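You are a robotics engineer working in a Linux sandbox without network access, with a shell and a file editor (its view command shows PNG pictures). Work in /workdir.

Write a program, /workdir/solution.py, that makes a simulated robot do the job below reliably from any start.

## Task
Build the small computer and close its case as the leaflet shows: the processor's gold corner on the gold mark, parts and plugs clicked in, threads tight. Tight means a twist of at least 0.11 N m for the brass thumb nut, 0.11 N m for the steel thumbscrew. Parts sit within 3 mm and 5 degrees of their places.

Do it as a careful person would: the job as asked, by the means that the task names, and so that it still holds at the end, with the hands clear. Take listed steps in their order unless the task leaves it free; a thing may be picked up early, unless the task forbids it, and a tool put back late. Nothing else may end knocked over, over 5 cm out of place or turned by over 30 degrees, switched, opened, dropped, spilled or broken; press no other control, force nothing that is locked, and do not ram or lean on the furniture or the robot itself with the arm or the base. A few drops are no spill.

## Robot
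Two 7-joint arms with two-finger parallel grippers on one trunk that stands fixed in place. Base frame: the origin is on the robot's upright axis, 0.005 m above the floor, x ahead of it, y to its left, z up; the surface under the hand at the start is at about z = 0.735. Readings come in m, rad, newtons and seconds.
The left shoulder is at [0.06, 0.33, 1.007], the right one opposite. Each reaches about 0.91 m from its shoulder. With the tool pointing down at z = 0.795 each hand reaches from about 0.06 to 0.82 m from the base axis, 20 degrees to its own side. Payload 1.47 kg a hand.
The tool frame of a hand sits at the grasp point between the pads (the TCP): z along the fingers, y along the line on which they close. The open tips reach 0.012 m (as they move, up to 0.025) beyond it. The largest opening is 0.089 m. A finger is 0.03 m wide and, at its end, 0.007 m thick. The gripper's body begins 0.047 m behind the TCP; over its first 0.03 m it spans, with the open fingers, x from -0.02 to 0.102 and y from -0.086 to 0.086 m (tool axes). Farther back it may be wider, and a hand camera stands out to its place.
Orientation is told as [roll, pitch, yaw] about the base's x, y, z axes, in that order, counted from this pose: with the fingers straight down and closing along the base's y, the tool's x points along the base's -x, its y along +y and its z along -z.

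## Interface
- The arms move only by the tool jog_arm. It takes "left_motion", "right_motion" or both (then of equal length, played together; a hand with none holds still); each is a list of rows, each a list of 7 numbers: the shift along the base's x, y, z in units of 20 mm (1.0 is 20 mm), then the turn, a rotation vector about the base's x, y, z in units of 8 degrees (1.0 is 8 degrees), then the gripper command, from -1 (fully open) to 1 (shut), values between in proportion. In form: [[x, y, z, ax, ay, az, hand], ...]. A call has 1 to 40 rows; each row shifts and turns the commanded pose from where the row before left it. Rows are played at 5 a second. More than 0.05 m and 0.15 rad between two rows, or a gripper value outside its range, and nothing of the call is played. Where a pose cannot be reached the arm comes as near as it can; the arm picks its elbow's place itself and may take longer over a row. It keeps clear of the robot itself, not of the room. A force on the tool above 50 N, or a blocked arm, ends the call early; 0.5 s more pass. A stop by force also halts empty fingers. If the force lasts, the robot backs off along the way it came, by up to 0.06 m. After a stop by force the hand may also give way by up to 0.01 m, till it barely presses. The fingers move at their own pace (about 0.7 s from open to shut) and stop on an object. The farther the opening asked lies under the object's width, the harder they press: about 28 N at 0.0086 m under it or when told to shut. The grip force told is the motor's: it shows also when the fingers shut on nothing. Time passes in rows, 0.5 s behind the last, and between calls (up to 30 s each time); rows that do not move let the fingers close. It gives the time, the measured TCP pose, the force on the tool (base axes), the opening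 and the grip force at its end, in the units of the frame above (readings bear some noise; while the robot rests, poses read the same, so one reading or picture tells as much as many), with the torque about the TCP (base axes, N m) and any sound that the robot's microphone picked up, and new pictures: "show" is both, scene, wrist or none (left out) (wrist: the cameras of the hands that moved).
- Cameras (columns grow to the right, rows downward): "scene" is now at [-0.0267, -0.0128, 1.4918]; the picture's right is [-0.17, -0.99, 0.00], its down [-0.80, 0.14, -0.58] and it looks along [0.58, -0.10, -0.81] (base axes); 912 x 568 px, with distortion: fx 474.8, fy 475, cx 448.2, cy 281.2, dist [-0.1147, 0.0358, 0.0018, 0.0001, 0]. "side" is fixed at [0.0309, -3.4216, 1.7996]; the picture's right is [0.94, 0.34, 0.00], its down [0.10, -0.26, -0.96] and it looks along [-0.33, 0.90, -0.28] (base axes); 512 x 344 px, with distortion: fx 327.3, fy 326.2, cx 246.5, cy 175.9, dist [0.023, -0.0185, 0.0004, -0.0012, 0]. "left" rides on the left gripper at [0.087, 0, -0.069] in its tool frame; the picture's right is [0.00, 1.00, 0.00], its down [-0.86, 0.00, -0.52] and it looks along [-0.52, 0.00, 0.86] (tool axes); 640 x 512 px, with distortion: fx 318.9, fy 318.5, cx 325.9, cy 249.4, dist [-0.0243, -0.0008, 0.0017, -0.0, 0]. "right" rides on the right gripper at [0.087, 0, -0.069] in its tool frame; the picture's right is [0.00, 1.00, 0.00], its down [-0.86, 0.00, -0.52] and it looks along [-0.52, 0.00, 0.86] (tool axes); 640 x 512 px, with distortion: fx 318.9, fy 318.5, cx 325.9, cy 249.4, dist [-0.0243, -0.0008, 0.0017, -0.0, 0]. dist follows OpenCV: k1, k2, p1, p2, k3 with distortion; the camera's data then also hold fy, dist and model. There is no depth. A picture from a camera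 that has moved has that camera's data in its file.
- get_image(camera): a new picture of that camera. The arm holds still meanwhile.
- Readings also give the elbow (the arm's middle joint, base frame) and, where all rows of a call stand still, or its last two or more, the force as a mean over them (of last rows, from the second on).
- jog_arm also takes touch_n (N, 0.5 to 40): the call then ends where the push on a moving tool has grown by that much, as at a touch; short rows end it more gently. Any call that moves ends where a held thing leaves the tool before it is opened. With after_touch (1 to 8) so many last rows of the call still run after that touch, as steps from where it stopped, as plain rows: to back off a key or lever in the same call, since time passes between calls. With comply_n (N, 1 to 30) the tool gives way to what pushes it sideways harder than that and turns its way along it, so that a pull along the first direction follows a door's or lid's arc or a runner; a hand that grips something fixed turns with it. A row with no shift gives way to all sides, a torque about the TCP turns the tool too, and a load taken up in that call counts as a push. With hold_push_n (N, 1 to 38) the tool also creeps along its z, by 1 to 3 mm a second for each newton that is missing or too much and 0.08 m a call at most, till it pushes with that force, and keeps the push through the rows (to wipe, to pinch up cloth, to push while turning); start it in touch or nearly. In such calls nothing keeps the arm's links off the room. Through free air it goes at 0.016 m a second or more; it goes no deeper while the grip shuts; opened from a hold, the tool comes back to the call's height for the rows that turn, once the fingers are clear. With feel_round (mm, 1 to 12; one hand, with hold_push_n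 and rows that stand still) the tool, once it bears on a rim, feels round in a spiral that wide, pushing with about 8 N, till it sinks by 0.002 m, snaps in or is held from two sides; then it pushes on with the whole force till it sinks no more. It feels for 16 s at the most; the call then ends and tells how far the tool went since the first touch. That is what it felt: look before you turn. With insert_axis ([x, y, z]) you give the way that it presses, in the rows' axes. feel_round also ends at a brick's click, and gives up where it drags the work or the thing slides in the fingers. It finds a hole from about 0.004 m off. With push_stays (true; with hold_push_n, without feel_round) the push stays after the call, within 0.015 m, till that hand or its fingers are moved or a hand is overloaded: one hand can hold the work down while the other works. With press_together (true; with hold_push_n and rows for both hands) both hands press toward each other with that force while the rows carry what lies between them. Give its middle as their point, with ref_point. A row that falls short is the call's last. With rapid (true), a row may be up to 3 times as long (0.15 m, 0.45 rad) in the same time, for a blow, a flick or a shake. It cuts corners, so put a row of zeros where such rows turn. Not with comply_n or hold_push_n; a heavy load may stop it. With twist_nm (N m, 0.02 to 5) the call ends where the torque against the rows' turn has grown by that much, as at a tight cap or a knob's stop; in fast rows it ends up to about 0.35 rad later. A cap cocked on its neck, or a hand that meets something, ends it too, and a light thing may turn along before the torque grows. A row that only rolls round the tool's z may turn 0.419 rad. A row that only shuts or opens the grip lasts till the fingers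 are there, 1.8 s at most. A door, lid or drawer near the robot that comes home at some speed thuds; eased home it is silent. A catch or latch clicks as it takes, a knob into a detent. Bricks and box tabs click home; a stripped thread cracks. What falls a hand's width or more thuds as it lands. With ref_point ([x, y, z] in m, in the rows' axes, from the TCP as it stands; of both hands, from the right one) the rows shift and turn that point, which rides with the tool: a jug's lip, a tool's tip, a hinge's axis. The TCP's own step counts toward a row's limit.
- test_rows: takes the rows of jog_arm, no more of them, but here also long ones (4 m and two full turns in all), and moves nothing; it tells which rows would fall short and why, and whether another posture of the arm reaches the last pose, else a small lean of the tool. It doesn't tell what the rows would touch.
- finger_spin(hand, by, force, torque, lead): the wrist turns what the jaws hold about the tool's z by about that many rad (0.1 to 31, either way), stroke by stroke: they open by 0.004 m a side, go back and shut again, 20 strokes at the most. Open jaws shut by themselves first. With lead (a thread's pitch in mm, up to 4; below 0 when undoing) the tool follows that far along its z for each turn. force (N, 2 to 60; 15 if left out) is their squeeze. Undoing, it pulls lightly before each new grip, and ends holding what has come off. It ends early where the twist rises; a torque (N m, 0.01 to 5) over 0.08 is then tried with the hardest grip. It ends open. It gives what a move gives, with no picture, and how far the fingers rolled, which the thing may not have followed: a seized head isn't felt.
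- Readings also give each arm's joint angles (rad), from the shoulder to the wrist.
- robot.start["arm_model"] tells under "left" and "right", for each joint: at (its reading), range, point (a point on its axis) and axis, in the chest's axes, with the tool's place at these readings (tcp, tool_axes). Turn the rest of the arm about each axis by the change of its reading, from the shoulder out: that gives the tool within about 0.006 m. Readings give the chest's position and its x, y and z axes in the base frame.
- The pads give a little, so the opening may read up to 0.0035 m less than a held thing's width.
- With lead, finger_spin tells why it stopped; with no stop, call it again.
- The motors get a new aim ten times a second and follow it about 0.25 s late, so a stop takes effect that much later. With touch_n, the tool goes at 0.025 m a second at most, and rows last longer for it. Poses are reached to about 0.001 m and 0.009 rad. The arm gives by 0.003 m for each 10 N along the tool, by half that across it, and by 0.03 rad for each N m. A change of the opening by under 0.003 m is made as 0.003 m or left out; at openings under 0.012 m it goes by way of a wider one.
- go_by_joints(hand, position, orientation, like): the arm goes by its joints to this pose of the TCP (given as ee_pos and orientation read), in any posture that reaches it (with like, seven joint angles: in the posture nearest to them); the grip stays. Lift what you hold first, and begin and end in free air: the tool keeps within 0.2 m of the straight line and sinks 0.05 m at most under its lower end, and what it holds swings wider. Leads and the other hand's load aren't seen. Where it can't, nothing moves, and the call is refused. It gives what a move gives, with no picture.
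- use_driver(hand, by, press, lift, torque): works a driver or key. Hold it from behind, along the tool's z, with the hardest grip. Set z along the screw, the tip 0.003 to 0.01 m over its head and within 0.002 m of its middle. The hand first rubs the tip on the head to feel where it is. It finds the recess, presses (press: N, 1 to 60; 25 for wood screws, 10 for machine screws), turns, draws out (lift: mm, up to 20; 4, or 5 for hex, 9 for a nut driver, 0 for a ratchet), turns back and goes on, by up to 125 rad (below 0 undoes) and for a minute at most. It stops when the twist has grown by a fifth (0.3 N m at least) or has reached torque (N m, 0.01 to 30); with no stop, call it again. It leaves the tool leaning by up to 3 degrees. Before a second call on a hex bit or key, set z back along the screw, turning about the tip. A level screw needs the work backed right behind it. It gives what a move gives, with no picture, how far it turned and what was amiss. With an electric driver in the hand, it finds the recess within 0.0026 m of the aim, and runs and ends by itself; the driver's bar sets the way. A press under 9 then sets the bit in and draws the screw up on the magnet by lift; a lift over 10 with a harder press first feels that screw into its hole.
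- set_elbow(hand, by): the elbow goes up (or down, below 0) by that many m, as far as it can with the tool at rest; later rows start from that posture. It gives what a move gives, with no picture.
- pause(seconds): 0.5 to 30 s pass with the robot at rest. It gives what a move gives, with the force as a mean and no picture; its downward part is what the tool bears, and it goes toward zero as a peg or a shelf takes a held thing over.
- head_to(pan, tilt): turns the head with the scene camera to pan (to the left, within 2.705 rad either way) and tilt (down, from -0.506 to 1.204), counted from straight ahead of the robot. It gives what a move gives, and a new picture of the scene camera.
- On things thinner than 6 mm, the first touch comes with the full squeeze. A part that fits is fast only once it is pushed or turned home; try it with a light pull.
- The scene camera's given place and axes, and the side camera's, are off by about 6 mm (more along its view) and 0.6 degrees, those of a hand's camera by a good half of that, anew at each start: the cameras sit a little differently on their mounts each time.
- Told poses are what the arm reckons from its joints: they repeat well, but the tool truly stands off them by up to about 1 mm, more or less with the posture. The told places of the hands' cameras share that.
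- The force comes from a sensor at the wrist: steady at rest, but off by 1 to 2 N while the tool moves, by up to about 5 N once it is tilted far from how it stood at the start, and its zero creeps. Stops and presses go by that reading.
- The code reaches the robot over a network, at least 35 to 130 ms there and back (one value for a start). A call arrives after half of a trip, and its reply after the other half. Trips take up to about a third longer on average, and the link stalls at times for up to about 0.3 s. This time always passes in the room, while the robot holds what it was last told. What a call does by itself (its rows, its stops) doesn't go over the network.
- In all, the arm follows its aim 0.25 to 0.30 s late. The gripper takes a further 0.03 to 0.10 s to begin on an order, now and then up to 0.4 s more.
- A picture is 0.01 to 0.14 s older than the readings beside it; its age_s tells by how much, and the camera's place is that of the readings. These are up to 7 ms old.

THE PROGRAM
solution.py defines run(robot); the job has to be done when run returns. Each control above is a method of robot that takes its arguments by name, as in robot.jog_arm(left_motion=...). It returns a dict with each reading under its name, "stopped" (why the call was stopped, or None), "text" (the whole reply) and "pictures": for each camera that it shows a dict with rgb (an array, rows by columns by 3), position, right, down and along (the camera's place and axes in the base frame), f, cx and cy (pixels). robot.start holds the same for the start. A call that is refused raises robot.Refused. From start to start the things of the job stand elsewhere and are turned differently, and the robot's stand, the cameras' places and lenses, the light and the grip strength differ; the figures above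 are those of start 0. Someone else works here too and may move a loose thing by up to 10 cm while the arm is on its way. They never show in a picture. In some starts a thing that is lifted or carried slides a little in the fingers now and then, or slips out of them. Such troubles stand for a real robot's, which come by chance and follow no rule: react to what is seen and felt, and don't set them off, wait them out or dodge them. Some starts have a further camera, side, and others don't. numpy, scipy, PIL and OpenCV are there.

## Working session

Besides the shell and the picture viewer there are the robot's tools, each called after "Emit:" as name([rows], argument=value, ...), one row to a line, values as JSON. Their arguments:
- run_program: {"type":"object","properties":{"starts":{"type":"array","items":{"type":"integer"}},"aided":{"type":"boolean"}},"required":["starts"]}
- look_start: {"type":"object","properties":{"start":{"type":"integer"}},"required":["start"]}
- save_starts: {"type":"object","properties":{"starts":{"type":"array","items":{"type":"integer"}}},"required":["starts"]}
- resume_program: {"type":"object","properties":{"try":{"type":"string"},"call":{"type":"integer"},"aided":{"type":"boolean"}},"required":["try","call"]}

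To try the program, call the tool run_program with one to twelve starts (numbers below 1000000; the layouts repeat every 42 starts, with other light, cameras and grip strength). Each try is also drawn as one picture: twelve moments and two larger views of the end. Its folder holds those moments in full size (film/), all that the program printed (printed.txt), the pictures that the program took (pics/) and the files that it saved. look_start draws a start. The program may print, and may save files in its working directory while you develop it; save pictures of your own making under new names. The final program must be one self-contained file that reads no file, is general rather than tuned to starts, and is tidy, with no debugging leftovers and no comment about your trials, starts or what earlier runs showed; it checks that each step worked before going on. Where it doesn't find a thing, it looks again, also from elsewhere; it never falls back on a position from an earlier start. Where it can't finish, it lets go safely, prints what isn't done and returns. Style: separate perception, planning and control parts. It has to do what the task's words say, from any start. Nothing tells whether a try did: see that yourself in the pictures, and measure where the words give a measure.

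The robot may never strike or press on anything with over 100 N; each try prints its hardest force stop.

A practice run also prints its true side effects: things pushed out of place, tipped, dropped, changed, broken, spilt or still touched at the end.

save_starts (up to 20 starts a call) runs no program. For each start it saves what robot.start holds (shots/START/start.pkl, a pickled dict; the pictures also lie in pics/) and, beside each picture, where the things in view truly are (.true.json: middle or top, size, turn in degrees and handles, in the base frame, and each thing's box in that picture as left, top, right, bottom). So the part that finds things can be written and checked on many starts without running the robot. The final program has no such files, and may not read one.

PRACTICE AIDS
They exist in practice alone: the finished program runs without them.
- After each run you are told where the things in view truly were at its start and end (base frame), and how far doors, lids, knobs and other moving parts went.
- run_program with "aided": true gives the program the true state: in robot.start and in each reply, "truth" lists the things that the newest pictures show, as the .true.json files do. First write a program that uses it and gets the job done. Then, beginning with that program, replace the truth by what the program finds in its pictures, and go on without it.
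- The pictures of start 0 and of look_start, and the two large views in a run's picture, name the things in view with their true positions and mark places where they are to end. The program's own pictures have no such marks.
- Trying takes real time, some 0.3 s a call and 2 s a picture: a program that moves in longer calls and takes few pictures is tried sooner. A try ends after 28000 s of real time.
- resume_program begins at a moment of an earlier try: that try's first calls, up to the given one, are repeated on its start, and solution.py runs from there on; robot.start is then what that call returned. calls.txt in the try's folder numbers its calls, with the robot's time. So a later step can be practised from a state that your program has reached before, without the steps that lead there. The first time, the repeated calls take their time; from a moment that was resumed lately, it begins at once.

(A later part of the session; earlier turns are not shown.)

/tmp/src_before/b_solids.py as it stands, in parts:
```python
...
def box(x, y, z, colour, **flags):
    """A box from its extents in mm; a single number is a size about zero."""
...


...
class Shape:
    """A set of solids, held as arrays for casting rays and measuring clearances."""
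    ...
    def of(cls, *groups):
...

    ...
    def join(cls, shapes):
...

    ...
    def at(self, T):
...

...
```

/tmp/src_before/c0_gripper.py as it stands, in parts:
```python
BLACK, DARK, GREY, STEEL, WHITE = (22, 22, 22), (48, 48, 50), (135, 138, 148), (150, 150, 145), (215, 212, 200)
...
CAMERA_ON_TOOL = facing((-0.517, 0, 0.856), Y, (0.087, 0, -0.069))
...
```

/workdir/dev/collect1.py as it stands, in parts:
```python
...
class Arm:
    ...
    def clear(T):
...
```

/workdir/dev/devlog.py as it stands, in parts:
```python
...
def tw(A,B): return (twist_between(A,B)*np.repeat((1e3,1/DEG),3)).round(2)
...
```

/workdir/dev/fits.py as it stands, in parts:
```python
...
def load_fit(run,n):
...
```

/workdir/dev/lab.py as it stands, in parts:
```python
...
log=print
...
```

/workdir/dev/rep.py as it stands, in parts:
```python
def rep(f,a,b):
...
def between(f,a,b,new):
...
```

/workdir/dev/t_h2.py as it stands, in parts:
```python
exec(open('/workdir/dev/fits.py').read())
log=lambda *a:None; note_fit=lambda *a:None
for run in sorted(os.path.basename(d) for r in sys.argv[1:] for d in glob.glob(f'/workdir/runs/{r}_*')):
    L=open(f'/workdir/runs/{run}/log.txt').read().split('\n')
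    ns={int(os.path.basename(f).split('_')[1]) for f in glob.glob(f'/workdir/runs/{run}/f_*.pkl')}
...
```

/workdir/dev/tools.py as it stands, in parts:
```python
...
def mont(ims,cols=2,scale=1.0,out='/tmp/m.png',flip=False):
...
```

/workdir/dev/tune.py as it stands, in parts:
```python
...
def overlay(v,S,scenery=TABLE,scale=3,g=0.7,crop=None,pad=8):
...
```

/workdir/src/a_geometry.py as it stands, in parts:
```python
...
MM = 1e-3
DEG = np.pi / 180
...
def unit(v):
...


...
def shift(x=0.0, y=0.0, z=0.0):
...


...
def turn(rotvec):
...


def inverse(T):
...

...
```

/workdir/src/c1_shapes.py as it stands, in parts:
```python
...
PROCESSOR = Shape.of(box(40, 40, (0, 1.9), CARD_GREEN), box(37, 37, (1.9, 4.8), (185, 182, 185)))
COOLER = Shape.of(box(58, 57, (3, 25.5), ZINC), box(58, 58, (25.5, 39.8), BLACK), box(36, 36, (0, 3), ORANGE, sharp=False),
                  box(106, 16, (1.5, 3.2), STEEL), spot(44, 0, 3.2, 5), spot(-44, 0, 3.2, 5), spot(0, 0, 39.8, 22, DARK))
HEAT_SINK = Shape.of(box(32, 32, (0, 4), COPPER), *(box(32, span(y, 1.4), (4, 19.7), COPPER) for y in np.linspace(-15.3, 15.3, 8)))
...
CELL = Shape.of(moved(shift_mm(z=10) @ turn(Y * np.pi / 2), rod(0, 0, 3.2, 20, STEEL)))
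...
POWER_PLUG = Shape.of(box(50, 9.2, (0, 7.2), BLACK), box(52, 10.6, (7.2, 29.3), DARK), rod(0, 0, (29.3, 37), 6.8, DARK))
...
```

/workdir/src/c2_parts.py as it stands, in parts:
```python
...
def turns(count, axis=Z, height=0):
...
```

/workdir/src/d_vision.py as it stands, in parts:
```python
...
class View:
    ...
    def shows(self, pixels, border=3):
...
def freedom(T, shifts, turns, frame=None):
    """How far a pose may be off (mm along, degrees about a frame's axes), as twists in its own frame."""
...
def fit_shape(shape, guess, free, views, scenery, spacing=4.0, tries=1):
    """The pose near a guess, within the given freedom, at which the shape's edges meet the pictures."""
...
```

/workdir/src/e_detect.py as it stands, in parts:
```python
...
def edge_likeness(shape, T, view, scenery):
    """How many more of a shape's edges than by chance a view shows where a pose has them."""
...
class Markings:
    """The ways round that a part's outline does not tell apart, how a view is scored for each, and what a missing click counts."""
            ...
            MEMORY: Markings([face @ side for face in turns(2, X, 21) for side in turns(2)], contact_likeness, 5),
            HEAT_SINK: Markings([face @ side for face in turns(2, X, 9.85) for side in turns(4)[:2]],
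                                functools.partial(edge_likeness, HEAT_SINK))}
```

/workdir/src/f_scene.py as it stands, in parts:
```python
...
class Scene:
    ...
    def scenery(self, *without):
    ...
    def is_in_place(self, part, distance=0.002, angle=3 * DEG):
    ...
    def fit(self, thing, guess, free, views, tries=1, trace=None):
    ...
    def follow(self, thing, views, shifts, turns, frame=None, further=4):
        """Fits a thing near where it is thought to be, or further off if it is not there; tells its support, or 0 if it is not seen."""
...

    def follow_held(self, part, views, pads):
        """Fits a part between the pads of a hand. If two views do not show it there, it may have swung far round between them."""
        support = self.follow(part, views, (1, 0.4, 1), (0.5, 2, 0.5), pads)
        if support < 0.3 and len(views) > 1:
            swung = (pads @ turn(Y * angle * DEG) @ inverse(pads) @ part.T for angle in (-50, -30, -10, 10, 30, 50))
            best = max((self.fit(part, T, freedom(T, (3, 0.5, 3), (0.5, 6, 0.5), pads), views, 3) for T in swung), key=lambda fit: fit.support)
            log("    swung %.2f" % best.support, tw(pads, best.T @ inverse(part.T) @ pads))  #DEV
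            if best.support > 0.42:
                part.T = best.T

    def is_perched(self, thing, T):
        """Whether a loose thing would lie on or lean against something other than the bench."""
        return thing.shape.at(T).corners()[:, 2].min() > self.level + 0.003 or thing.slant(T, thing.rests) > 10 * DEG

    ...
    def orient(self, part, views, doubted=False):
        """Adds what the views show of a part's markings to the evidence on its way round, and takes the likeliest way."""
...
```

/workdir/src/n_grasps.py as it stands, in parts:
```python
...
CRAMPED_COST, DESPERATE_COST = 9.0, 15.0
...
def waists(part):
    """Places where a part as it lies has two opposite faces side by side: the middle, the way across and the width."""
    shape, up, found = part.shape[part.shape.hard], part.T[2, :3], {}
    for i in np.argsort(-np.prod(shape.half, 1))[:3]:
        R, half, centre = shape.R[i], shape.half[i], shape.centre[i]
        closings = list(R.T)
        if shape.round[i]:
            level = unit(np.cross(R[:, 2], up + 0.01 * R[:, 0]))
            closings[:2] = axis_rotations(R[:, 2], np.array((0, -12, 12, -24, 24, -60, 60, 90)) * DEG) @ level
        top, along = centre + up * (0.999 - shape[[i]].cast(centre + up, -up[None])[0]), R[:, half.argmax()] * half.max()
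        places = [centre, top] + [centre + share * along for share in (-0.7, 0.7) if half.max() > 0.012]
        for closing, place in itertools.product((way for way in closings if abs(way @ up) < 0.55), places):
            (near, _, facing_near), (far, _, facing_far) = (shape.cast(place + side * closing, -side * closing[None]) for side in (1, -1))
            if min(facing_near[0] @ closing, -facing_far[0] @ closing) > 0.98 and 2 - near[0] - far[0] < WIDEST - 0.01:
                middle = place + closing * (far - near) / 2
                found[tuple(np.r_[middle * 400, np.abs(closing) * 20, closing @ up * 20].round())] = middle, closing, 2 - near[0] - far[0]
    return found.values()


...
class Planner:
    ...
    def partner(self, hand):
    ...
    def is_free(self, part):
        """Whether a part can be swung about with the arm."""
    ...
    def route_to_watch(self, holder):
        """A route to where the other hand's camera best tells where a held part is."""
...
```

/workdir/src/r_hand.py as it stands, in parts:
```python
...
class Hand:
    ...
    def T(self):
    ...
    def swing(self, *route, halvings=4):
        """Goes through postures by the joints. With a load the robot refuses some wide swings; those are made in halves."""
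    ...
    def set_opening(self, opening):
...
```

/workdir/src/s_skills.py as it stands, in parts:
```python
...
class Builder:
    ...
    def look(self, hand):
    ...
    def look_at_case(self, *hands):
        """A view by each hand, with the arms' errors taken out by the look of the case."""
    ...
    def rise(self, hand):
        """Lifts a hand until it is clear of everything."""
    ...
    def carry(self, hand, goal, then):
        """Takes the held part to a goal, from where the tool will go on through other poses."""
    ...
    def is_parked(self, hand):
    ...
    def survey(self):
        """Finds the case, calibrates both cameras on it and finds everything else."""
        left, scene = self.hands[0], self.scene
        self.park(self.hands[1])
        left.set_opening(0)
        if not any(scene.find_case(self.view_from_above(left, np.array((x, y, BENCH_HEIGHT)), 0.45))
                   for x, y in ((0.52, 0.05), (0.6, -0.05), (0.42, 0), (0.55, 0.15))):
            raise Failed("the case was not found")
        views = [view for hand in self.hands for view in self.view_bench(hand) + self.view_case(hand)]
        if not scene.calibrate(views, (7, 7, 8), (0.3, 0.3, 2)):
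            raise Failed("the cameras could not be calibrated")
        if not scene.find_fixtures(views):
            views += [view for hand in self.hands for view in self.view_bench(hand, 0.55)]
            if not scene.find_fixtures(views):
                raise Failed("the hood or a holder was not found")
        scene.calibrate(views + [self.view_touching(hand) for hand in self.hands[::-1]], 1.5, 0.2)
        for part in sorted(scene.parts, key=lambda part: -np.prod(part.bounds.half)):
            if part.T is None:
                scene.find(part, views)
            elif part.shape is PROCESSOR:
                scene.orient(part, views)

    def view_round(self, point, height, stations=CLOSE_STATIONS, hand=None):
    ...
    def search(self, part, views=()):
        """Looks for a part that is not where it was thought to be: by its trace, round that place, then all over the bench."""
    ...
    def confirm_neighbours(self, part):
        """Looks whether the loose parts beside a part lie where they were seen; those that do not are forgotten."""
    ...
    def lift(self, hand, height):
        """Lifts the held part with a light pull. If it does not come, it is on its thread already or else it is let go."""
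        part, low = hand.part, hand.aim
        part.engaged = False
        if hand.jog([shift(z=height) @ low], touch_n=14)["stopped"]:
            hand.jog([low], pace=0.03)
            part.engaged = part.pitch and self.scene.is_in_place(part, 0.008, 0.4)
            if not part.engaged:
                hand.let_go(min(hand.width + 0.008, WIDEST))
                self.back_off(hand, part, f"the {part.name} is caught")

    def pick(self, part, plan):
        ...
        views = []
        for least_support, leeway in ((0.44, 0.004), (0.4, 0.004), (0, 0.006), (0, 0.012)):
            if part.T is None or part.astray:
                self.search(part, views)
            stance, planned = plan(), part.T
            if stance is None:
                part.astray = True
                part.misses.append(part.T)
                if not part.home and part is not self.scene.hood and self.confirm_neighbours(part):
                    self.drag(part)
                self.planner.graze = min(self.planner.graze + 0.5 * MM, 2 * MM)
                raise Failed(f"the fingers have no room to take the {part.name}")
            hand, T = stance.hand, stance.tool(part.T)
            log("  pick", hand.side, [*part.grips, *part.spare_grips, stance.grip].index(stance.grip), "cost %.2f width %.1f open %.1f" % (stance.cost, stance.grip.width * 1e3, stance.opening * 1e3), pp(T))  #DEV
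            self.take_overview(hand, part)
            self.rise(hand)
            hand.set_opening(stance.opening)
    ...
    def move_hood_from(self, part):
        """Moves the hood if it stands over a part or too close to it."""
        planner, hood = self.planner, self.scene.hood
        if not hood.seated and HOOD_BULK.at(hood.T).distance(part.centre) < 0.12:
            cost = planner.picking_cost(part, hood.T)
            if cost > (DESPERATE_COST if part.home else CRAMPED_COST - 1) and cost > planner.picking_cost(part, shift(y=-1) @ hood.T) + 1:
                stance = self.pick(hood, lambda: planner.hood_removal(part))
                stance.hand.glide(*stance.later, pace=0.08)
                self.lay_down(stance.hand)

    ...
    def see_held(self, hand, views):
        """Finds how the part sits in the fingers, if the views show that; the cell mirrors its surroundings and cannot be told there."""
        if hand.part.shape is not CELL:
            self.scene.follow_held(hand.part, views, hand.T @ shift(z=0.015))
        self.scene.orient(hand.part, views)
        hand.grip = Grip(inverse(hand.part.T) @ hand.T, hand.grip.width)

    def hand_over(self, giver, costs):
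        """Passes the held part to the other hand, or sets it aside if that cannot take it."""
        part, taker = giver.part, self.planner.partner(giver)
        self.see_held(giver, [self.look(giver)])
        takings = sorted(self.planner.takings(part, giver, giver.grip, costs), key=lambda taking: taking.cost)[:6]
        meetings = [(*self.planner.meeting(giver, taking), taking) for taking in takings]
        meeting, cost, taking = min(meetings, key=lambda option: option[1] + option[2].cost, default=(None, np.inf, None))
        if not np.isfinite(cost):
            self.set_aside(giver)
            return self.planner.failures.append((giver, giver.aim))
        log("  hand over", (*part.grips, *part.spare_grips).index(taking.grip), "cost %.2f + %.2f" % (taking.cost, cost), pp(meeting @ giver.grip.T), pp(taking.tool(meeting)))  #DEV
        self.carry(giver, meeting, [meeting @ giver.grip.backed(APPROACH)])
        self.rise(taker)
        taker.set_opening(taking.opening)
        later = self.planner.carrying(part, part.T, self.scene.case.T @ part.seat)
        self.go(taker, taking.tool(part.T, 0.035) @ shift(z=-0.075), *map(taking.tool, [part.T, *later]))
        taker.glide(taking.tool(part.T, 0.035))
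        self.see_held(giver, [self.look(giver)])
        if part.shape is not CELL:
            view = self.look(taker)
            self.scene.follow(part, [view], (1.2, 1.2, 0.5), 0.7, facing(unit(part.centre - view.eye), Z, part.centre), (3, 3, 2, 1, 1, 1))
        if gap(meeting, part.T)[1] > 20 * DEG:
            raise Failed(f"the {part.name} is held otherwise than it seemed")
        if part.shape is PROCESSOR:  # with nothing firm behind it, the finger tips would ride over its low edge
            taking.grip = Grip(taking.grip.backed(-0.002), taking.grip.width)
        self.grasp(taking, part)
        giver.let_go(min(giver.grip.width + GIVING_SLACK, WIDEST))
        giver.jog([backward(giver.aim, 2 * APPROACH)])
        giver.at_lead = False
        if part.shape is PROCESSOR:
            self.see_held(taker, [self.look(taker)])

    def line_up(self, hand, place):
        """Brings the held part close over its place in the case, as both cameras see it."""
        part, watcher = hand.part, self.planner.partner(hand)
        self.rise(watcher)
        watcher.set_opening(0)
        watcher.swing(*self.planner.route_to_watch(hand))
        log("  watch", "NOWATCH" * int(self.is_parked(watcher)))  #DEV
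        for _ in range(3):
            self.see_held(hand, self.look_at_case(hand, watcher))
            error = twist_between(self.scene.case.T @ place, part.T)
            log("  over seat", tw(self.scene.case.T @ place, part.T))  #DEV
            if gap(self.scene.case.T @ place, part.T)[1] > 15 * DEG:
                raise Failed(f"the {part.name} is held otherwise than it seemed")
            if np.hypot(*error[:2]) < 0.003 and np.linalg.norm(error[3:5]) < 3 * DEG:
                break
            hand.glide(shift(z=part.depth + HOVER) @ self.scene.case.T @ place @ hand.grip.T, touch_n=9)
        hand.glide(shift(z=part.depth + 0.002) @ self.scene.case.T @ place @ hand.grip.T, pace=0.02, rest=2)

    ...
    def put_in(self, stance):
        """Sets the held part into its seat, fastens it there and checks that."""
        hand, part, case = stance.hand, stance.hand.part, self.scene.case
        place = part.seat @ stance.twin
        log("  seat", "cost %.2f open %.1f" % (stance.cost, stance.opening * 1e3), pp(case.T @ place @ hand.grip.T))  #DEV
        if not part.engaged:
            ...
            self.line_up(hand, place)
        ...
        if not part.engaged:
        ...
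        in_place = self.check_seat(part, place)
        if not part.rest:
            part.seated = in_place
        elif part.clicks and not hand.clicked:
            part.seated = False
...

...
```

```bash
cd /workdir; tar czf backups/src_0345.tgz src; python3 - <<'E'
exec(open('/workdir/dev/rep.py').read())
f='src/s_skills.py'
rep(f,'''        self.see_held(giver, [self.look(giver)])
        if part.shape is not CELL:
            view = self.look(taker)
            self.scene.follow(''','''        view = self.look(taker)
        self.see_held(giver, [self.look(giver), view])
        if part.shape is not CELL:
            self.scene.follow(''')
rep(f,'''        """Finds how the part sits in the fingers, if the views show that; the cell mirrors its surroundings and cannot be told there."""
        if hand.part.shape is not CELL:
''','''        """Finds how the part sits in the fingers, if the views show that."""
        if self.scene.stands_out(hand.part):
''')
rep(f,'''    def line_up(self, hand, place):
        """Brings the held part close over its place in the case, as both cameras see it."""
        part, watcher = hand.part, self.planner.partner(hand)
        self.rise(watcher)
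        watcher.set_opening(0)
        watcher.swing(*self.planner.route_to_watch(hand))
        log("  watch", "NOWATCH" * int(self.is_parked(watcher)))  #DEV
''','''    def watch(self, hand):
        """Turns the other hand's camera on a held part; tells that hand."""
        watcher = self.planner.partner(hand)
        self.rise(watcher)
        watcher.set_opening(0)
        watcher.swing(*self.planner.route_to_watch(hand))
        log("  watch", "NOWATCH" * int(self.is_parked(watcher)))  #DEV
        return watcher

    def line_up(self, hand, place):
        """Brings the held part close over its place in the case, as both cameras see it."""
        part, watcher = hand.part, self.watch(hand)
''')
rep(f,'''        if not part.engaged:
            self.carry(hand, case.T @ shift(-part.standoff''','''        if part.shape is POWER_PLUG:
            self.carry(hand, case.T @ part.meeting, [])
            self.see_held(hand, self.look_at_case(hand, self.watch(hand)))
        if not part.engaged:
            self.carry(hand, case.T @ shift(-part.standoff''')
rep(f,'''            if cost > (DESPERATE_COST if part.home else CRAMPED_COST - 1) and cost''','''            if cost > CRAMPED_COST - 1 and cost''')
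rep(f,'''if not part.home and part is not self.scene.hood and self.confirm_neighbours(part):''','''if not part.home and self.planner.is_free(part) and self.confirm_neighbours(part):''')
f='src/f_scene.py'
rep(f,'''    def follow_held(self, part, views, pads):''','''    def stands_out(self, part):
        """Whether a held part's outline shows. The cell mirrors its surroundings, and the black plug is lost in the dark at its socket."""
        return part.shape is not CELL and not (part.shape is POWER_PLUG and self.is_in_place(part, 0.04, np.pi))

    def follow_held(self, part, views, pads):''')
f='src/n_grasps.py'
rep(f,'''        top, along = centre + up''','''        closings = [way for way in closings if abs(way @ up) < 0.55 and (part.meeting is None or abs(way[2]) < 0.5)]  # not across a lead
        top, along = centre + up''')
rep(f,'''itertools.product((way for way in closings if abs(way @ up) < 0.55), places)''','''itertools.product(closings, places)''')
E
cat dev/lab.py | head -40; cat dev/t_held.py
```

```text
import glob,os,sys,pickle,time
os.makedirs('/tmp/t',exist_ok=True); os.chdir('/tmp/t')
for _f in sorted(glob.glob('/workdir/src/*.py'))+['/workdir/dev/devlog.py']: exec(compile(open(_f).read(),_f,'exec'))
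os.chdir('/workdir'); sys.path.insert(0,'/workdir/dev')
from tools import mont
np.set_printoptions(precision=2,suppress=True,linewidth=200,legacy='1.25')
log=print
def load_view(f,mounts=None):
    d=pickle.load(open(f,'rb')); v=View.__new__(View); v.touch=None; v.__dict__.update(d); v.blinds=Shape(*d['blinds']); v.mount=np.eye(4) if mounts is None else mounts[v.side]; v.name=os.path.basename(f)[2:-4]; v.n=int(v.name.split('_')[0]); return v
def load_run(run,mounts=None,pat='*'):
    return sorted((load_view(f,mounts) for f in glob.glob(f'/workdir/runs/{run}/v_{pat}.pkl')),key=lambda v:v.n)
def gam(im,g=0.7): return (255*(im/255.)**g).astype(np.uint8)
def upright(v,im):
    d=v.T[2,:2] if v.T[2,2]>-0.95 else v.T[0,:2]
    if abs(d[1])>abs(d[0]): return np.ascontiguousarray(im if d[1]<0 else im[::-1,::-1])
    return np.ascontiguousarray(np.rot90(im,1 if d[0]>0 else -1))
def onz(v,uv,z):
    n=cv2.undistortPoints(np.array(uv,float).reshape(-1,1,2),v.K,v.dist).reshape(-1,2); r=np.c_[n,np.ones(len(n))]@v.T[:3,:3].T
    return v.eye+r*((z-v.eye[2])/r[:,2])[:,None]
def overlay(v,S,scenery,scale=3,g=0.7,crop=None,pad=8,size=None,dots=True):
    e=Edges(v,S,scenery,2.5)
    if not len(e.points): crop=crop or (0,0,640,512)
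    x0,y0,x1,y1=crop or (*np.maximum(e.pixels.min(0)-pad,0).astype(int),*(e.pixels.max(0)+pad).astype(int))
    if size: scale=size/max(x1-x0,y1-y0)
    im=cv2.resize(gam(v.rgb[y0:y1,x0:x1,::-1],g),None,fx=scale,fy=scale,interpolation=cv2.INTER_CUBIC)
    if len(e.points) and dots:
        pl,st=peaks(e.response(3)); ok=(st*(abs(pl)<0.8)).max(1)>0.4
        for q,o in zip((e.pixels-(x0,y0)+.5)*scale-.5,ok): cv2.circle(im,tuple((q*8).astype(int)),7 if scale>1.5 else 3,(255,255,0) if o else (255,0,255),-1,cv2.LINE_8,3)
    return upright(v,im)
import glob,re,sys,collections,numpy as np
D=collections.defaultdict(list); odd=[]
for f in sorted(glob.glob('/workdir/runs/0[123][0-9]*/log.txt')):
    if not any('/'+r in f for r in sys.argv[1:]): continue
    L=[re.sub(r'\s+',' ',l).replace('[ ','[').replace(' ]',']') for l in open(f)]
    on=False
    for i,l in enumerate(L):
        if l.startswith(' watch'): on=True
        m=re.search(r'follow (.*) near (\S+) far (\S+) c (\S+) n \d+ moved \[(.*)\]',l)
        if m and on:
            on=False; v=np.array([float(x) for x in m.group(5).split()]); s=max(float(m.group(2)),float(m.group(3)))
            k=' '.join(m.group(1).split()[-1:]) if 'plug' not in m.group(1) else m.group(1)
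            D[k].append(s)
            if s<0.36 or np.linalg.norm(v[:3])>4.5 or abs(v[4])>4: odd.append('%s@%d %s %s/%s %s %s'%(f.split('/')[-2].replace('_start',':'),i+1,k,m.group(2),m.group(3),v[[0,2,4]].round(1),L[i+1][:50] if 'swung' in L[i+1] else ''))
for k,v in D.items(): print(k,len(v),np.percentile(v,(0,5,25,50,100)).round(2))
print('\n'.join(odd))
```

```bash
cd /workdir; cat > dev/t_cool.py <<'E'
exec(open('/workdir/dev/fits.py').read())
log=lambda *a:None
for run in sorted(os.path.basename(d) for r in sys.argv[1:] for d in glob.glob(f'/workdir/runs/{r}*')):
    out=[]
    for f in sorted(glob.glob(f'/workdir/runs/{run}/f_*_cooler.pkl')):
        n=int(os.path.basename(f).split('_')[1]); S,p,V,d=load_fit(run,n)
        if p.name!='cooler': continue
        sc=S.scenery(p); T=d['T']
        out.append('%d:%.0f/%.0f'%(n,*[sum(edge_likeness(COOLER,T@w,v,sc) for v in V[:4]) for w in turns(4)[:2]]))
    print(run.replace('_start',':'),*out)
E
OMP_NUM_THREADS=1 python3 dev/t_cool.py 031 027; python3 dev/t_held.py 025 027 031 | head -40
```

```text
027:88 108:148/76 124:209/67 130:228/112
027:89 104:136/54 116:155/29 122:190/106
027:90 106:136/62 117:207/69 123:225/100
027:91 355:159/88 387:171/85 400:223/65 406:188/93
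027:92 634:173/100 645:183/82 651:254/142
027:93 106:137/60 119:196/66 125:205/116
027:94 100:164/91 113:195/71 119:230/151
027:95 177:165/91 187:184/66 193:247/144
027:96 135:143/55 146:198/80 152:259/163
027:97 107:113/43 118:122/12 124:127/45
027:98 136:148/72 147:168/34 153:202/59
027:99 104:152/79 115:239/99 121:229/113
031:100 134:138/60 146:202/107 152:238/163
031:101 113:170/80 125:190/120 131:199/132
031:102 104:118/45 117:147/33 123:259/142
031:103 113:164/76 123:212/89 129:221/127
031:104 107:-71/-72 166:149/74 179:223/94 185:270/162
031:105 144:155/66 154:226/91 160:232/122
031:106 103:149/75 114:252/95 120:235/112
031:107 104:137/64 118:172/102 124:228/147
031:108 103:124/42 114:140/38 117:125/37 134:157/71
031:109 102:123/55 114:226/99 120:225/151
031:110 108:166/78 122:73/21 125:-3/-16 152:39/57 176:42/63 200:42/62 204:41/66 242:100/93 266:50/65 290:48/58 330:91/100 335:172/197 344:181/214 345:84/127 359:162/231 365:161/223
031:111 110:132/64 121:192/79 127:209/114
processor 36 [0.49 0.54 0.6  0.64 0.76]
cooler 36 [0.33 0.42 0.47 0.49 0.55]
nut 72 [0.52 0.6  0.62 0.65 0.75]
cell 35 [0.69 0.7  0.76 0.82 0.91]
sink 35 [0.44 0.47 0.55 0.59 0.77]
module 72 [0.57 0.62 0.66 0.7  0.8 ]
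card 76 [0.15 0.24 0.54 0.57 0.74]
fan 42 [0.5  0.58 0.6  0.64 0.67]
data plug 35 [0.44 0.49 0.54 0.58 0.65]
power plug 43 [0.35 0.39 0.43 0.49 0.64]
disk 97 [0.37 0.5  0.59 0.64 0.76]
hood 35 [0.39 0.45 0.56 0.65 0.76]
thumbscrew 71 [0.34 0.41 0.56 0.59 0.67]
025:66@1087 fan 0.66/0.67 [-0.4 -3.4 -7. ] 
025:67@883 card 0.15/0.25 [ 3.3  6.7 -0.1] 
025:67@931 card 0.14/0.15 [ 1.4 -1.  -2. ] 
025:67@977 card 0.20/0.20 [-0.8 -2.7 -1.7] 
025:67@2138 data plug 0.42/0.52 [-3.8  3.7 13. ] 
025:67@2515 thumbscrew 0.28/0.48 [ 2.3 -4.4 10.6] 
025:69@171 cooler 0.27/0.48 [ 1.4  6.7 -0.5] 
025:69@1128 data plug 0.54/0.59 [-0.4 -1.1 -7.3] 
025:71@1067 data plug 0.54/0.65 [-2.6  5.3  6.4] 
025:71@1150 power plug 0.42/0.64 [-4.4  3.5 -1.7] 
025:72@895 card 0.13/0.21 [ 1.9 -1.7 -3.3] 
025:72@944 card 0.11/0.17 [ 0.9 -2.2  4.3] 
025:73@221 nut 0.52/0.70 [ 5.  -5.  -2.8] 
025:73@1398 thumbscrew 0.44/0.59 [-5.   3.3 -3.4] 
025:73@1709 thumbscrew 0.45/0.56 [-3.1  2.7  7.2] 
025:85@440 nut 0.47/0.62 [ 5.9 -5.2 -3.2] 
025:85@1670 thumbscrew 0.47/0.62 [-5.   3.  -4.9] 
025:85@1802 thumbscrew 0.25/0.38 [-2.8  1.5 11.9] 
025:86@1422 hood 0.35/0.56 [ 8.8  0.6 -2.9] 
025:86@1501 thumbscrew 0.29/0.38 [ -0.4   1.3 -10.2] 
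025:86@1751 thumbscrew 0.23/0.44 [-1.5  0.5 -7.4] 
025:86@1885 thumbscrew 0.29/0.34 [-1.9  0.8  6.6] 
025:87@646 cell 0.52/0.71 [-0.   3.  -1.2] 
025:87@1124 power plug 0.35/0.21 [ 0.7 -2.2  0.6] 
025:87@1620 thumbscrew 0.41/0.59 [ 1.  -2.3 -7.5] 
027:88@1033 fan 0.58/0.59 [ 1.4 -1.6 -5.8] 
027:88@1832 thumbscrew 0.49/0.50 [ 1.5 -2.9  4.5] 
```

```bash
cd /workdir; python3 - <<'E'
exec(open('/workdir/dev/rep.py').read())
f='src/f_scene.py'
between(f,'''        """Fits a part between the pads of a hand.''','''    def is_perched''','''        """Fits a part between the pads of a hand. If two views hardly show it there, it may have swung or slid far between them."""
        guesses = [pads @ turn(Y * angle * DEG) @ inverse(pads) @ part.T for angle in (-50, -30, -10, 10, 30, 50)]
        guesses += [shift(*slide * unit(pads[:3, 1] * pads[2, 1] - Z)) @ part.T for slide in (0.011, 0.02)]
        support = self.follow(part, views, (1, 0.4, 1), (0.5, 2, 0.5), pads)
        if support < 0.38 and len(views) > 1:
            best = max((self.fit(part, T, freedom(T, (3, 0.5, 3), (0.5, 6, 0.5), pads), views, 3) for T in guesses), key=lambda fit: fit.support)
            log("    swung %.2f" % best.support, tw(pads, best.T @ inverse(part.T) @ pads))  #DEV
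            if best.support > max(0.42, support + 0.1):
                part.T = best.T

''')
f='src/e_detect.py'
rep(f,'''            HEAT_SINK: Markings(''','''            COOLER: Markings(turns(4)[:2], functools.partial(edge_likeness, COOLER)),
            HEAT_SINK: Markings(''')
f='src/s_skills.py'
rep(f,'''        if part.shape is PROCESSOR:
            self.scene.orient(part, views)
        log("  RESULT"''','''        if not part.rest:
            self.scene.orient(part, views)
        log("  RESULT"''')
E
cat dev/rep.py; sed -n '/def follow_held/,/def lacks/p' src/f_scene.py
cat > dev/t_wide.py <<'E'
exec(open('/workdir/dev/fits.py').read())
import re
note_fit=lambda *a:None; LL=[]; log=lambda *a:LL.append(' '.join(map(str,a)))
for run in sorted(os.path.basename(d) for r in sys.argv[1:] for d in glob.glob(f'/workdir/runs/{r}*')):
    L=open(f'/workdir/runs/{run}/log.txt').read().split('\n'); n=0
    for i,l in enumerate(L):
        m=re.match(r'\s+#(\d+)',l)
        if m: n=int(m.group(1))
        m=re.search(r'follow (.*) near (\S+) far (\S+)',l)
        if m and any('over seat' in x for x in L[i+1:i+4]) and max(float(m.group(2)),float(m.group(3)))<.4 and 'power' not in l:
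            try: S,p,V,d=load_fit(run,n+2)
            except Exception as x: print(run,n,'?'); continue
            pads=V[0].T@inverse(CAMERA_ON_TOOL)@shift(z=.015); T0=p.T; LL.clear(); S.follow_held(p,V,pads)
            print(run.replace('_start',':'),n+2,p.name,m.group(2),m.group(3),re.sub(r'\s+',' ',' '.join(LL[1:])),flush=True)
E
OMP_NUM_THREADS=1 python3 dev/t_wide.py 025 027 031
```

```text
def rep(f,a,b):
    f='/workdir/'+f; s=open(f).read(); assert s.count(a)==1,(f,a,s.count(a)); open(f,'w').write(s.replace(a,b))
def between(f,a,b,new):
    f='/workdir/'+f; s=open(f).read(); assert s.count(a)==1,(f,a,s.count(a)); i=s.index(a); j=s.index(b,i+1) if b else len(s); open(f,'w').write(s[:i]+new+s[j:])
    def follow_held(self, part, views, pads):
        """Fits a part between the pads of a hand. If two views hardly show it there, it may have swung or slid far between them."""
        guesses = [pads @ turn(Y * angle * DEG) @ inverse(pads) @ part.T for angle in (-50, -30, -10, 10, 30, 50)]
        guesses += [shift(*slide * unit(pads[:3, 1] * pads[2, 1] - Z)) @ part.T for slide in (0.011, 0.02)]
        support = self.follow(part, views, (1, 0.4, 1), (0.5, 2, 0.5), pads)
        if support < 0.38 and len(views) > 1:
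            best = max((self.fit(part, T, freedom(T, (3, 0.5, 3), (0.5, 6, 0.5), pads), views, 3) for T in guesses), key=lambda fit: fit.support)
            log("    swung %.2f" % best.support, tw(pads, best.T @ inverse(part.T) @ pads))  #DEV
            if best.support > max(0.42, support + 0.1):
                part.T = best.T

    def is_perched(self, thing, T):
        """Whether a loose thing would lie on or lean against something other than the bench."""
        return thing.shape.at(T).corners()[:, 2].min() > self.level + 0.003 or thing.slant(T, thing.rests) > 10 * DEG

    def lacks_support(self, thing, T):
025:67 692 network card 0.15 0.25  swung 0.37 [-7.51 -0. 3.97 0.68 51.24 -0.2 ]
025:67 695 network card 0.12 0.16  swung 0.45 [-7.6 -1.03 3.36 -0.19 44.6 1.04]
025:67 698 network card 0.12 0.24  swung 0.46 [-18.12 2.39 2.42 -0.88 41.18 -0.13]
025:67 721 network card 0.14 0.15  swung 0.49 [-7.99 -0.57 2.01 -0.16 45.41 0.48]
025:67 724 network card 0.10 0.23  swung 0.49 [-8.6 -0.49 1.64 -0.42 45.49 0.46]
025:67 727 network card 0.11 0.19  swung 0.52 [-8.54 -0.32 1.35 -0.27 45.82 0.36]
025:67 749 network card 0.20 0.20  swung 0.44 [-7.2 -0.86 0.86 -0.1 43.48 0.95]
025:67 752 network card 0.12 0.18  swung 0.37 [-2.68 0.09 6.58 -0.44 45.52 -0.03]
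025:67 755 network card 0.14 0.18  swung 0.35 [-0.18 -0.13 8.65 0.1 48.35 0.22]
025:67 1764 middle disk 0.36 0.37  swung 0.48 [-0.11 0.09 22.92 0.04 0.05 -0.07]
025:72 713 sound card 0.13 0.21  swung 0.58 [-8.36 3.2 8.42 -0.94 46.07 -2.12]
025:72 716 sound card 0.14 0.22  swung 0.57 [-8.21 -0.39 3.27 -0.56 41.22 0.6 ]
025:72 719 sound card 0.14 0.22  swung 0.52 [-6.83 -0.58 3.51 0.16 46.26 0.27]
025:72 745 sound card 0.11 0.17  swung 0.73 [-7.95 -0.23 1.45 0.4 45.64 -0.61]
025:72 748 sound card 0.11 0.22  swung 0.73 [-7.92 -0.22 1.64 0.41 45.75 -0.61]
025:72 751 sound card 0.13 0.24  swung 0.58 [-9.77 2.84 9.19 4.81 36.96 -4.77]
025:85 1422 right thumbscrew 0.25 0.38 
025:86 1195 left thumbscrew 0.29 0.38 
025:86 1516 right thumbscrew 0.29 0.34 
027:98 1112 hood 0.39 0.39 
031:108 1478 right thumbscrew 0.31 0.37  swung 0.34 [ 1.09 0.23 -1.3 0.15 2.94 -0.01]
031:110 122 cooler 0.29 0.33  swung 0.62 [-7.23 -0.03 15.23 0.7 2.49 0.34]
031:110 125 cooler 0.21 0.27  swung 0.58 [-12.23 1.03 23.05 -0.52 6.17 -0.28]
```

```bash
cd /workdir; grep -n "#176[0-9] \|#177[0-9] " runs/025_start67/log.txt | head -3; n=$(grep -n "#1762 " runs/025_start67/log.txt | cut -d: -f1); sed -n "$((n-12)),$((n+22))p" runs/025_start67/log.txt | cut -c1-170
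```

```text
2324:      #1760 t=2986.9 R go_  p [ 549.6 -581.3 1211.9] err [-0.  -0.1 -0.3] F [-0.2 -0.7 -2.3] w 0.0   q [-0.55 -0.34  0.02  2.21 -1.15  0.16 -0.24]
2325:      #1761 t=2989.3 R go_  p [ 332.8 -327.9 1026.3] err [ 0.  -0.1 -0.1] F [-0.2  2.4  0.9] w 0.0   q [-0.71 -0.3  -0.05  2.47 -2.32 -1.24 -0.18]
2326:      #1762 t=2991.1 R go_  p [ 373.7 -269.1  956.2] err [0.1 0.5 0.1] F [-0.5  2.7  1. ] w 0.0   q [-0.51 -0.18 -0.02  2.6  -2.11 -0.96 -1.07]
    follow middle disk near 0.66 far 0.66 c 0.82 n 94 moved [ 0.04 -0.3  -0.03 -0.   -0.    0.03]
      #1752 t=2970.1 L jog  p [458.2 374.3 886.2] err [0.1 0.  0. ] F [ 2.  -1.1  0.3] w 24.8  
      #1753 t=2972.8 L jog {'touch_n': 6} p [457.9 374.2 851.6] err [-0.2 -0.1  0.4] F [ 1.6 -0.8  0.3] w 24.8  
      #1754 t=2974.0 L jog  p [457.9 374.2 851.7] err [-0.2 -0.1  0.5] F [ 1.6 -0.8  0.2] w 6.7  
      #1755 t=2976.0 L jog {'touch_n': 14} p [458.3 374.3 881.4] err [0.2 0.  0.2] F [ 1.7 -0.9 -0.5] w 6.7  
  seat cost 0.23 open 19.7 [ 479.5 -162.   858.7  180.    -0.  -106.7]
      #1756 t=2976.9 L jog  p [458.2 374.4 901.4] err [0.1 0.1 0.2] F [ 1.9 -1.2  0. ] w 6.7  
      #1757 t=2979.3 L go_  p [446.2 204.1 996.7] err [0.  0.8 0.1] F [ 1.9 -0.8 -0.1] w 6.7   q [ 0.43 -0.23 -0.1   2.2  -0.04  1.18 -1.38]
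      #1758 t=2981.4 L go_  p [ 479.7 -161.7  971.5] err [ 0.2  0.3 -1.4] F [ 1.1 -1.  -0.6] w 6.7   q [ 0.87  0.65 -0.    1.11 -0.    1.38 -1.  ]
      #1759 t=2983.5 L jog  p [ 480.1 -161.7  902.9] err [0.6 0.3 0. ] F [ 1.3 -0.8 -0.4] w 6.7  
      #1760 t=2986.9 R go_  p [ 549.6 -581.3 1211.9] err [-0.  -0.1 -0.3] F [-0.2 -0.7 -2.3] w 0.0   q [-0.55 -0.34  0.02  2.21 -1.15  0.16 -0.24]
      #1761 t=2989.3 R go_  p [ 332.8 -327.9 1026.3] err [ 0.  -0.1 -0.1] F [-0.2  2.4  0.9] w 0.0   q [-0.71 -0.3  -0.05  2.47 -2.32 -1.24 -0.18]
      #1762 t=2991.1 R go_  p [ 373.7 -269.1  956.2] err [0.1 0.5 0.1] F [-0.5  2.7  1. ] w 0.0   q [-0.51 -0.18 -0.02  2.6  -2.11 -0.96 -1.07]
  watch 
    anchor 0.61 1106 [ 0.08  0.37 -0.45 -0.04  0.06  0.05] 0.62 767 [ 0.21  0.37 -0.27 -0.06  0.11  0.1 ]
    follow middle disk near 0.36 far 0.37 c 0.61 n 367 moved [ 0.24  0.55  0.22  0.31 -0.02 -0.67]
  over seat [ 0.06 -0.28 44.3  -0.01 -0.25  0.59]
      #1765 t=2993.2 L jog  p [ 480.5 -161.6  897.7] err [0.2 0.3 0.6] F [ 0.9 -1.4  0.3] w 6.7  
      #1766 t=2997.0 L jog {'touch_n': 3} p [ 480.7 -161.8  876.5] err [ 0.3  0.1 21.2] F [ 1.3 -1.   0.9] w 7.0 stopped in row 16 (left hand): TOUCH 
  down? [ 0.91  0.13 17.6  -0.01 -0.36  0.19]
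      #1767 t=2998.5 L jog  p [ 480.4 -161.7  876.3] err [ 0.4 -1.6  5.4] F [ 0.9 -1.4  6.2] w 6.7  
    pressed 7 [0.  0.  5.9] [0.06 0.14 0.03] sank 0.2 over floor 19.4 False
      #1768 t=3000.0 L jog  p [ 480.4 -161.8  876.1] err [ 1.5 -2.9 10.6] F [-0.4 -1.2 13.3] w 6.7  
    pressed 12 [-1.3  0.2 13. ] [0.18 0.13 0.06] sank 0.2 over floor 19.2 False
      #1769 t=3001.4 L jog  p [ 480.4 -161.7  876. ] err [ 3.1 -3.4 14.3] F [ 1.1 -0.9 16. ] w 6.7  
    pressed 17 [ 0.2  0.5 15.7] [0.2  0.15 0.03] sank 0.1 over floor 19.1 False
      #1770 t=3002.8 L jog  p [ 479.8 -162.   874.9] err [ 3.3 -5.4 18.7] F [ 1.4 -1.9 21.5] w 6.7  {'heard': 'snap'}
    pressed 22 [ 0.5 -0.5 21.2] [0.13 0.21 0.02] sank 1.1 over floor 18.0 True
      #1771 t=3004.5 L jog  p [ 480.  -162.1  874.9] err [ 0.2 -0.1  0. ] F [ 1.6 -0.8  0.9] w 6.7  
  FELT middle disk [-1.33 -0.14 16.01  0.11  0.55  0.19]
      #1772 t=3005.5 L jog  p [ 480.  -162.1  874.9] err [ 0.2 -0.1  0. ] F [ 1.7 -0.8  0.7] w 19.2  
      #1773 t=3007.4 L jog  p [ 479.5 -162.1  914.7] err [-0.2 -0.1 -0.2] F [ 1.6 -1.1  0.3] w 19.2  
    anchor 0.61 1170 [ 0.09  0.22 -0.63 -0.07  0.07 -0.  ] 0.62 786 [ 0.16  0.22 -0.27 -0.04  0.1   0.07]
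    follow middle disk near 0.57 far 0.58 c 0.80 n 228 moved [ 0.03  0.12  0.3   0.15 -0.05 -0.07]
  RESULT middle disk [-0.    0.26  0.3   0.16 -0.   -0.07]
```

```bash
cd /workdir; python3 - <<'E'
exec(open('/workdir/dev/rep.py').read())
f='src/f_scene.py'
between(f,'''        support = self.follow(part, views, (1, 0.4, 1), (0.5, 2, 0.5), pads)''','''    def is_perched''','''        play = (1, 0.4, 1), (0.5, 2, 0.5), pads
        support = self.follow(part, views, *play)
        if support < 0.39 and len(views) > 1:
            fits = [self.fit(part, T, freedom(T, (3, 0.5, 3), (0.5, 6, 0.5), pads), views, 3) for T in guesses]
            best = max(fits, key=lambda fit: fit.support)
            log("    swung %.2f" % best.support, tw(pads, best.T @ inverse(part.T) @ pads))  #DEV
            if best.support > max(0.42, support + 0.1):
                part.T = best.T
                self.follow(part, views, *play)

''')
E
OMP_NUM_THREADS=1 python3 dev/t_wide.py 025 027 031 | cut -c1-200
```

```text
025:67 692 network card 0.15 0.25  swung 0.37 [-7.51 -0. 3.97 0.68 51.24 -0.2 ]
025:67 695 network card 0.12 0.16  swung 0.45 [-7.6 -1.03 3.36 -0.19 44.6 1.04] follow network card near 0.49 far 0.62 c 0.48 n 308 moved [-4.88 1.3 -3.65 -0.98 2.09 -1.32]
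025:67 698 network card 0.12 0.24  swung 0.46 [-18.12 2.39 2.42 -0.88 41.18 -0.13] follow network card near 0.52 far 0.65 c 0.48 n 303 moved [-5.18 1.19 -3.82 -0.77 2.98 -1.47]
025:67 721 network card 0.14 0.15  swung 0.49 [-7.99 -0.57 2.01 -0.16 45.41 0.48] follow network card near 0.57 far 0.67 c 0.50 n 300 moved [-4.78 0.81 -3.73 -0.76 1.2 -0.79]
025:67 724 network card 0.10 0.23  swung 0.49 [-8.6 -0.49 1.64 -0.42 45.49 0.46] follow network card near 0.56 far 0.67 c 0.48 n 287 moved [-4.24 1.6 -3.02 -1.43 1.5 -1.61]
025:67 727 network card 0.11 0.19  swung 0.52 [-8.54 -0.32 1.35 -0.27 45.82 0.36] follow network card near 0.57 far 0.68 c 0.48 n 296 moved [-3.82 1.46 -2.69 -1.35 1.23 -1.43]
025:67 749 network card 0.20 0.20  swung 0.44 [-7.2 -0.86 0.86 -0.1 43.48 0.95] follow network card near 0.49 far 0.64 c 0.49 n 305 moved [-5.1 2.13 -3.16 -1.56 2.67 -2.05]
025:67 752 network card 0.12 0.18  swung 0.37 [-2.68 0.09 6.58 -0.44 45.52 -0.03]
025:67 755 network card 0.14 0.18  swung 0.35 [-0.18 -0.13 8.65 0.1 48.35 0.22]
025:67 1764 middle disk 0.36 0.37  swung 0.48 [-0.11 0.09 22.92 0.04 0.05 -0.07] follow middle disk near 0.47 far 0.48 c 0.79 n 280 moved [ 0.09 0.12 0.05 0.08 -0.07 -0.08]
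025:72 713 sound card 0.13 0.21  swung 0.58 [-8.36 3.2 8.42 -0.94 46.07 -2.12] follow sound card near 0.62 far 0.63 c 0.53 n 308 moved [-1.17 0.46 -0.61 -0.46 -1.34 -0.24]
025:72 716 sound card 0.14 0.22  swung 0.57 [-8.21 -0.39 3.27 -0.56 41.22 0.6 ] follow sound card near 0.60 far 0.62 c 0.54 n 305 moved [-1.93 0.67 -1.89 -0.54 0.47 -0.7 ]
025:72 719 sound card 0.14 0.22  swung 0.52 [-6.83 -0.58 3.51 0.16 46.26 0.27] follow sound card near 0.55 far 0.62 c 0.54 n 302 moved [-3.28 0.93 -1.52 -1.17 -4.33 -0.14]
025:72 745 sound card 0.11 0.17  swung 0.73 [-7.95 -0.23 1.45 0.4 45.64 -0.61] follow sound card near 0.74 far 0.75 c 0.53 n 340 moved [-0.01 0.03 -0.07 -0.04 -0.12 -0.03]
025:72 748 sound card 0.11 0.22  swung 0.73 [-7.92 -0.22 1.64 0.41 45.75 -0.61] follow sound card near 0.73 far 0.74 c 0.54 n 340 moved [-0.05 0.06 -0.13 -0.08 -0.21 -0.05]
025:72 751 sound card 0.13 0.24  swung 0.58 [-9.77 2.84 9.19 4.81 36.96 -4.77] follow sound card near 0.59 far 0.69 c 0.55 n 336 moved [-3.5 1.12 -2.83 -0.82 0.75 -0.92]
025:85 1422 right thumbscrew 0.25 0.38 
025:86 1195 left thumbscrew 0.29 0.38 
025:86 1516 right thumbscrew 0.29 0.34 
027:98 1112 hood 0.39 0.39 
031:108 1478 right thumbscrew 0.31 0.37  swung 0.34 [ 1.09 0.23 -1.3 0.15 2.94 -0.01]
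031:110 122 cooler 0.29 0.33  swung 0.62 [-7.23 -0.03 15.23 0.7 2.49 0.34] follow cooler near 0.62 far 0.62 c 0.57 n 541 moved [-0.01 0. -0. 0. 0.01 -0.01]
031:110 125 cooler 0.21 0.27  swung 0.58 [-12.23 1.03 23.05 -0.52 6.17 -0.28] follow cooler near 0.58 far 0.58 c 0.59 n 541 moved [-0.01 -0.01 -0. -0.01 0.01 0.02]
```

```bash
cd /workdir; cat > /tmp/x.py <<'E'
exec(open('/workdir/dev/fits.py').read())
S,p,V,d=load_fit('025_start67',1764); T0=p.T; ims=[]
for dz in (0,16,23):
    T=shift(z=-dz*MM)@T0
    f=S.fit(p,T,freedom(T,1,1),V); print(dz,f.support,f.count)
    for v in V: ims.append(overlay(v,p.shape.at(f.T),S.scenery(p),size=300,pad=30))
mont(ims,6,1)
E
OMP_NUM_THREADS=1 python3 /tmp/x.py
```

```text
0 0.3896872488531164 365
16 0.46806955688589325 291
23 0.4655656876849468 282
```

View /tmp/m.png

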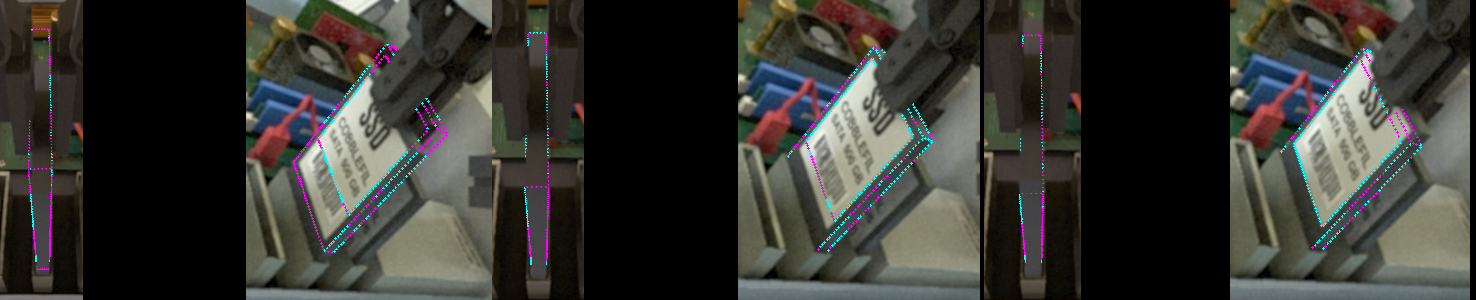

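```bash
cd /workdir; cat > /tmp/x.py <<'E'
exec(open('/workdir/dev/fits.py').read())
log=lambda *a:None
zs=(18,19,19.5,20,20.5,21,22,27); R=[]
for run in sorted(glob.glob('runs/031_*'))[:7]:
  run=os.path.basename(run)
  for f in sorted(glob.glob(f'runs/{run}/f_*-disk.pkl')):
    S,p,V,d=load_fit(run,int(os.path.basename(f).split('_')[1]))
    if len(V)<2 or (inverse(S.case.T)@d['T'])[2,3]<0.04: continue
    R.append([fit_shape(Shape.of(box(7, 70, (0, 100), DARK), box(7.1, 60, (z, 95.5), (175, 172, 165), hard=False)),d['T'],freedom(d['T'],.2,.1),V,S.scenery(p),3,0).support for z in zs])
print(len(R),dict(zip(zs,np.mean(R,0).round(3))))
E
OMP_NUM_THREADS=1 python3 /tmp/x.py
```

```text
18 {18: 0.652, 19: 0.677, 19.5: 0.684, 20: 0.684, 20.5: 0.678, 21: 0.66, 22: 0.647, 27: 0.65}
```

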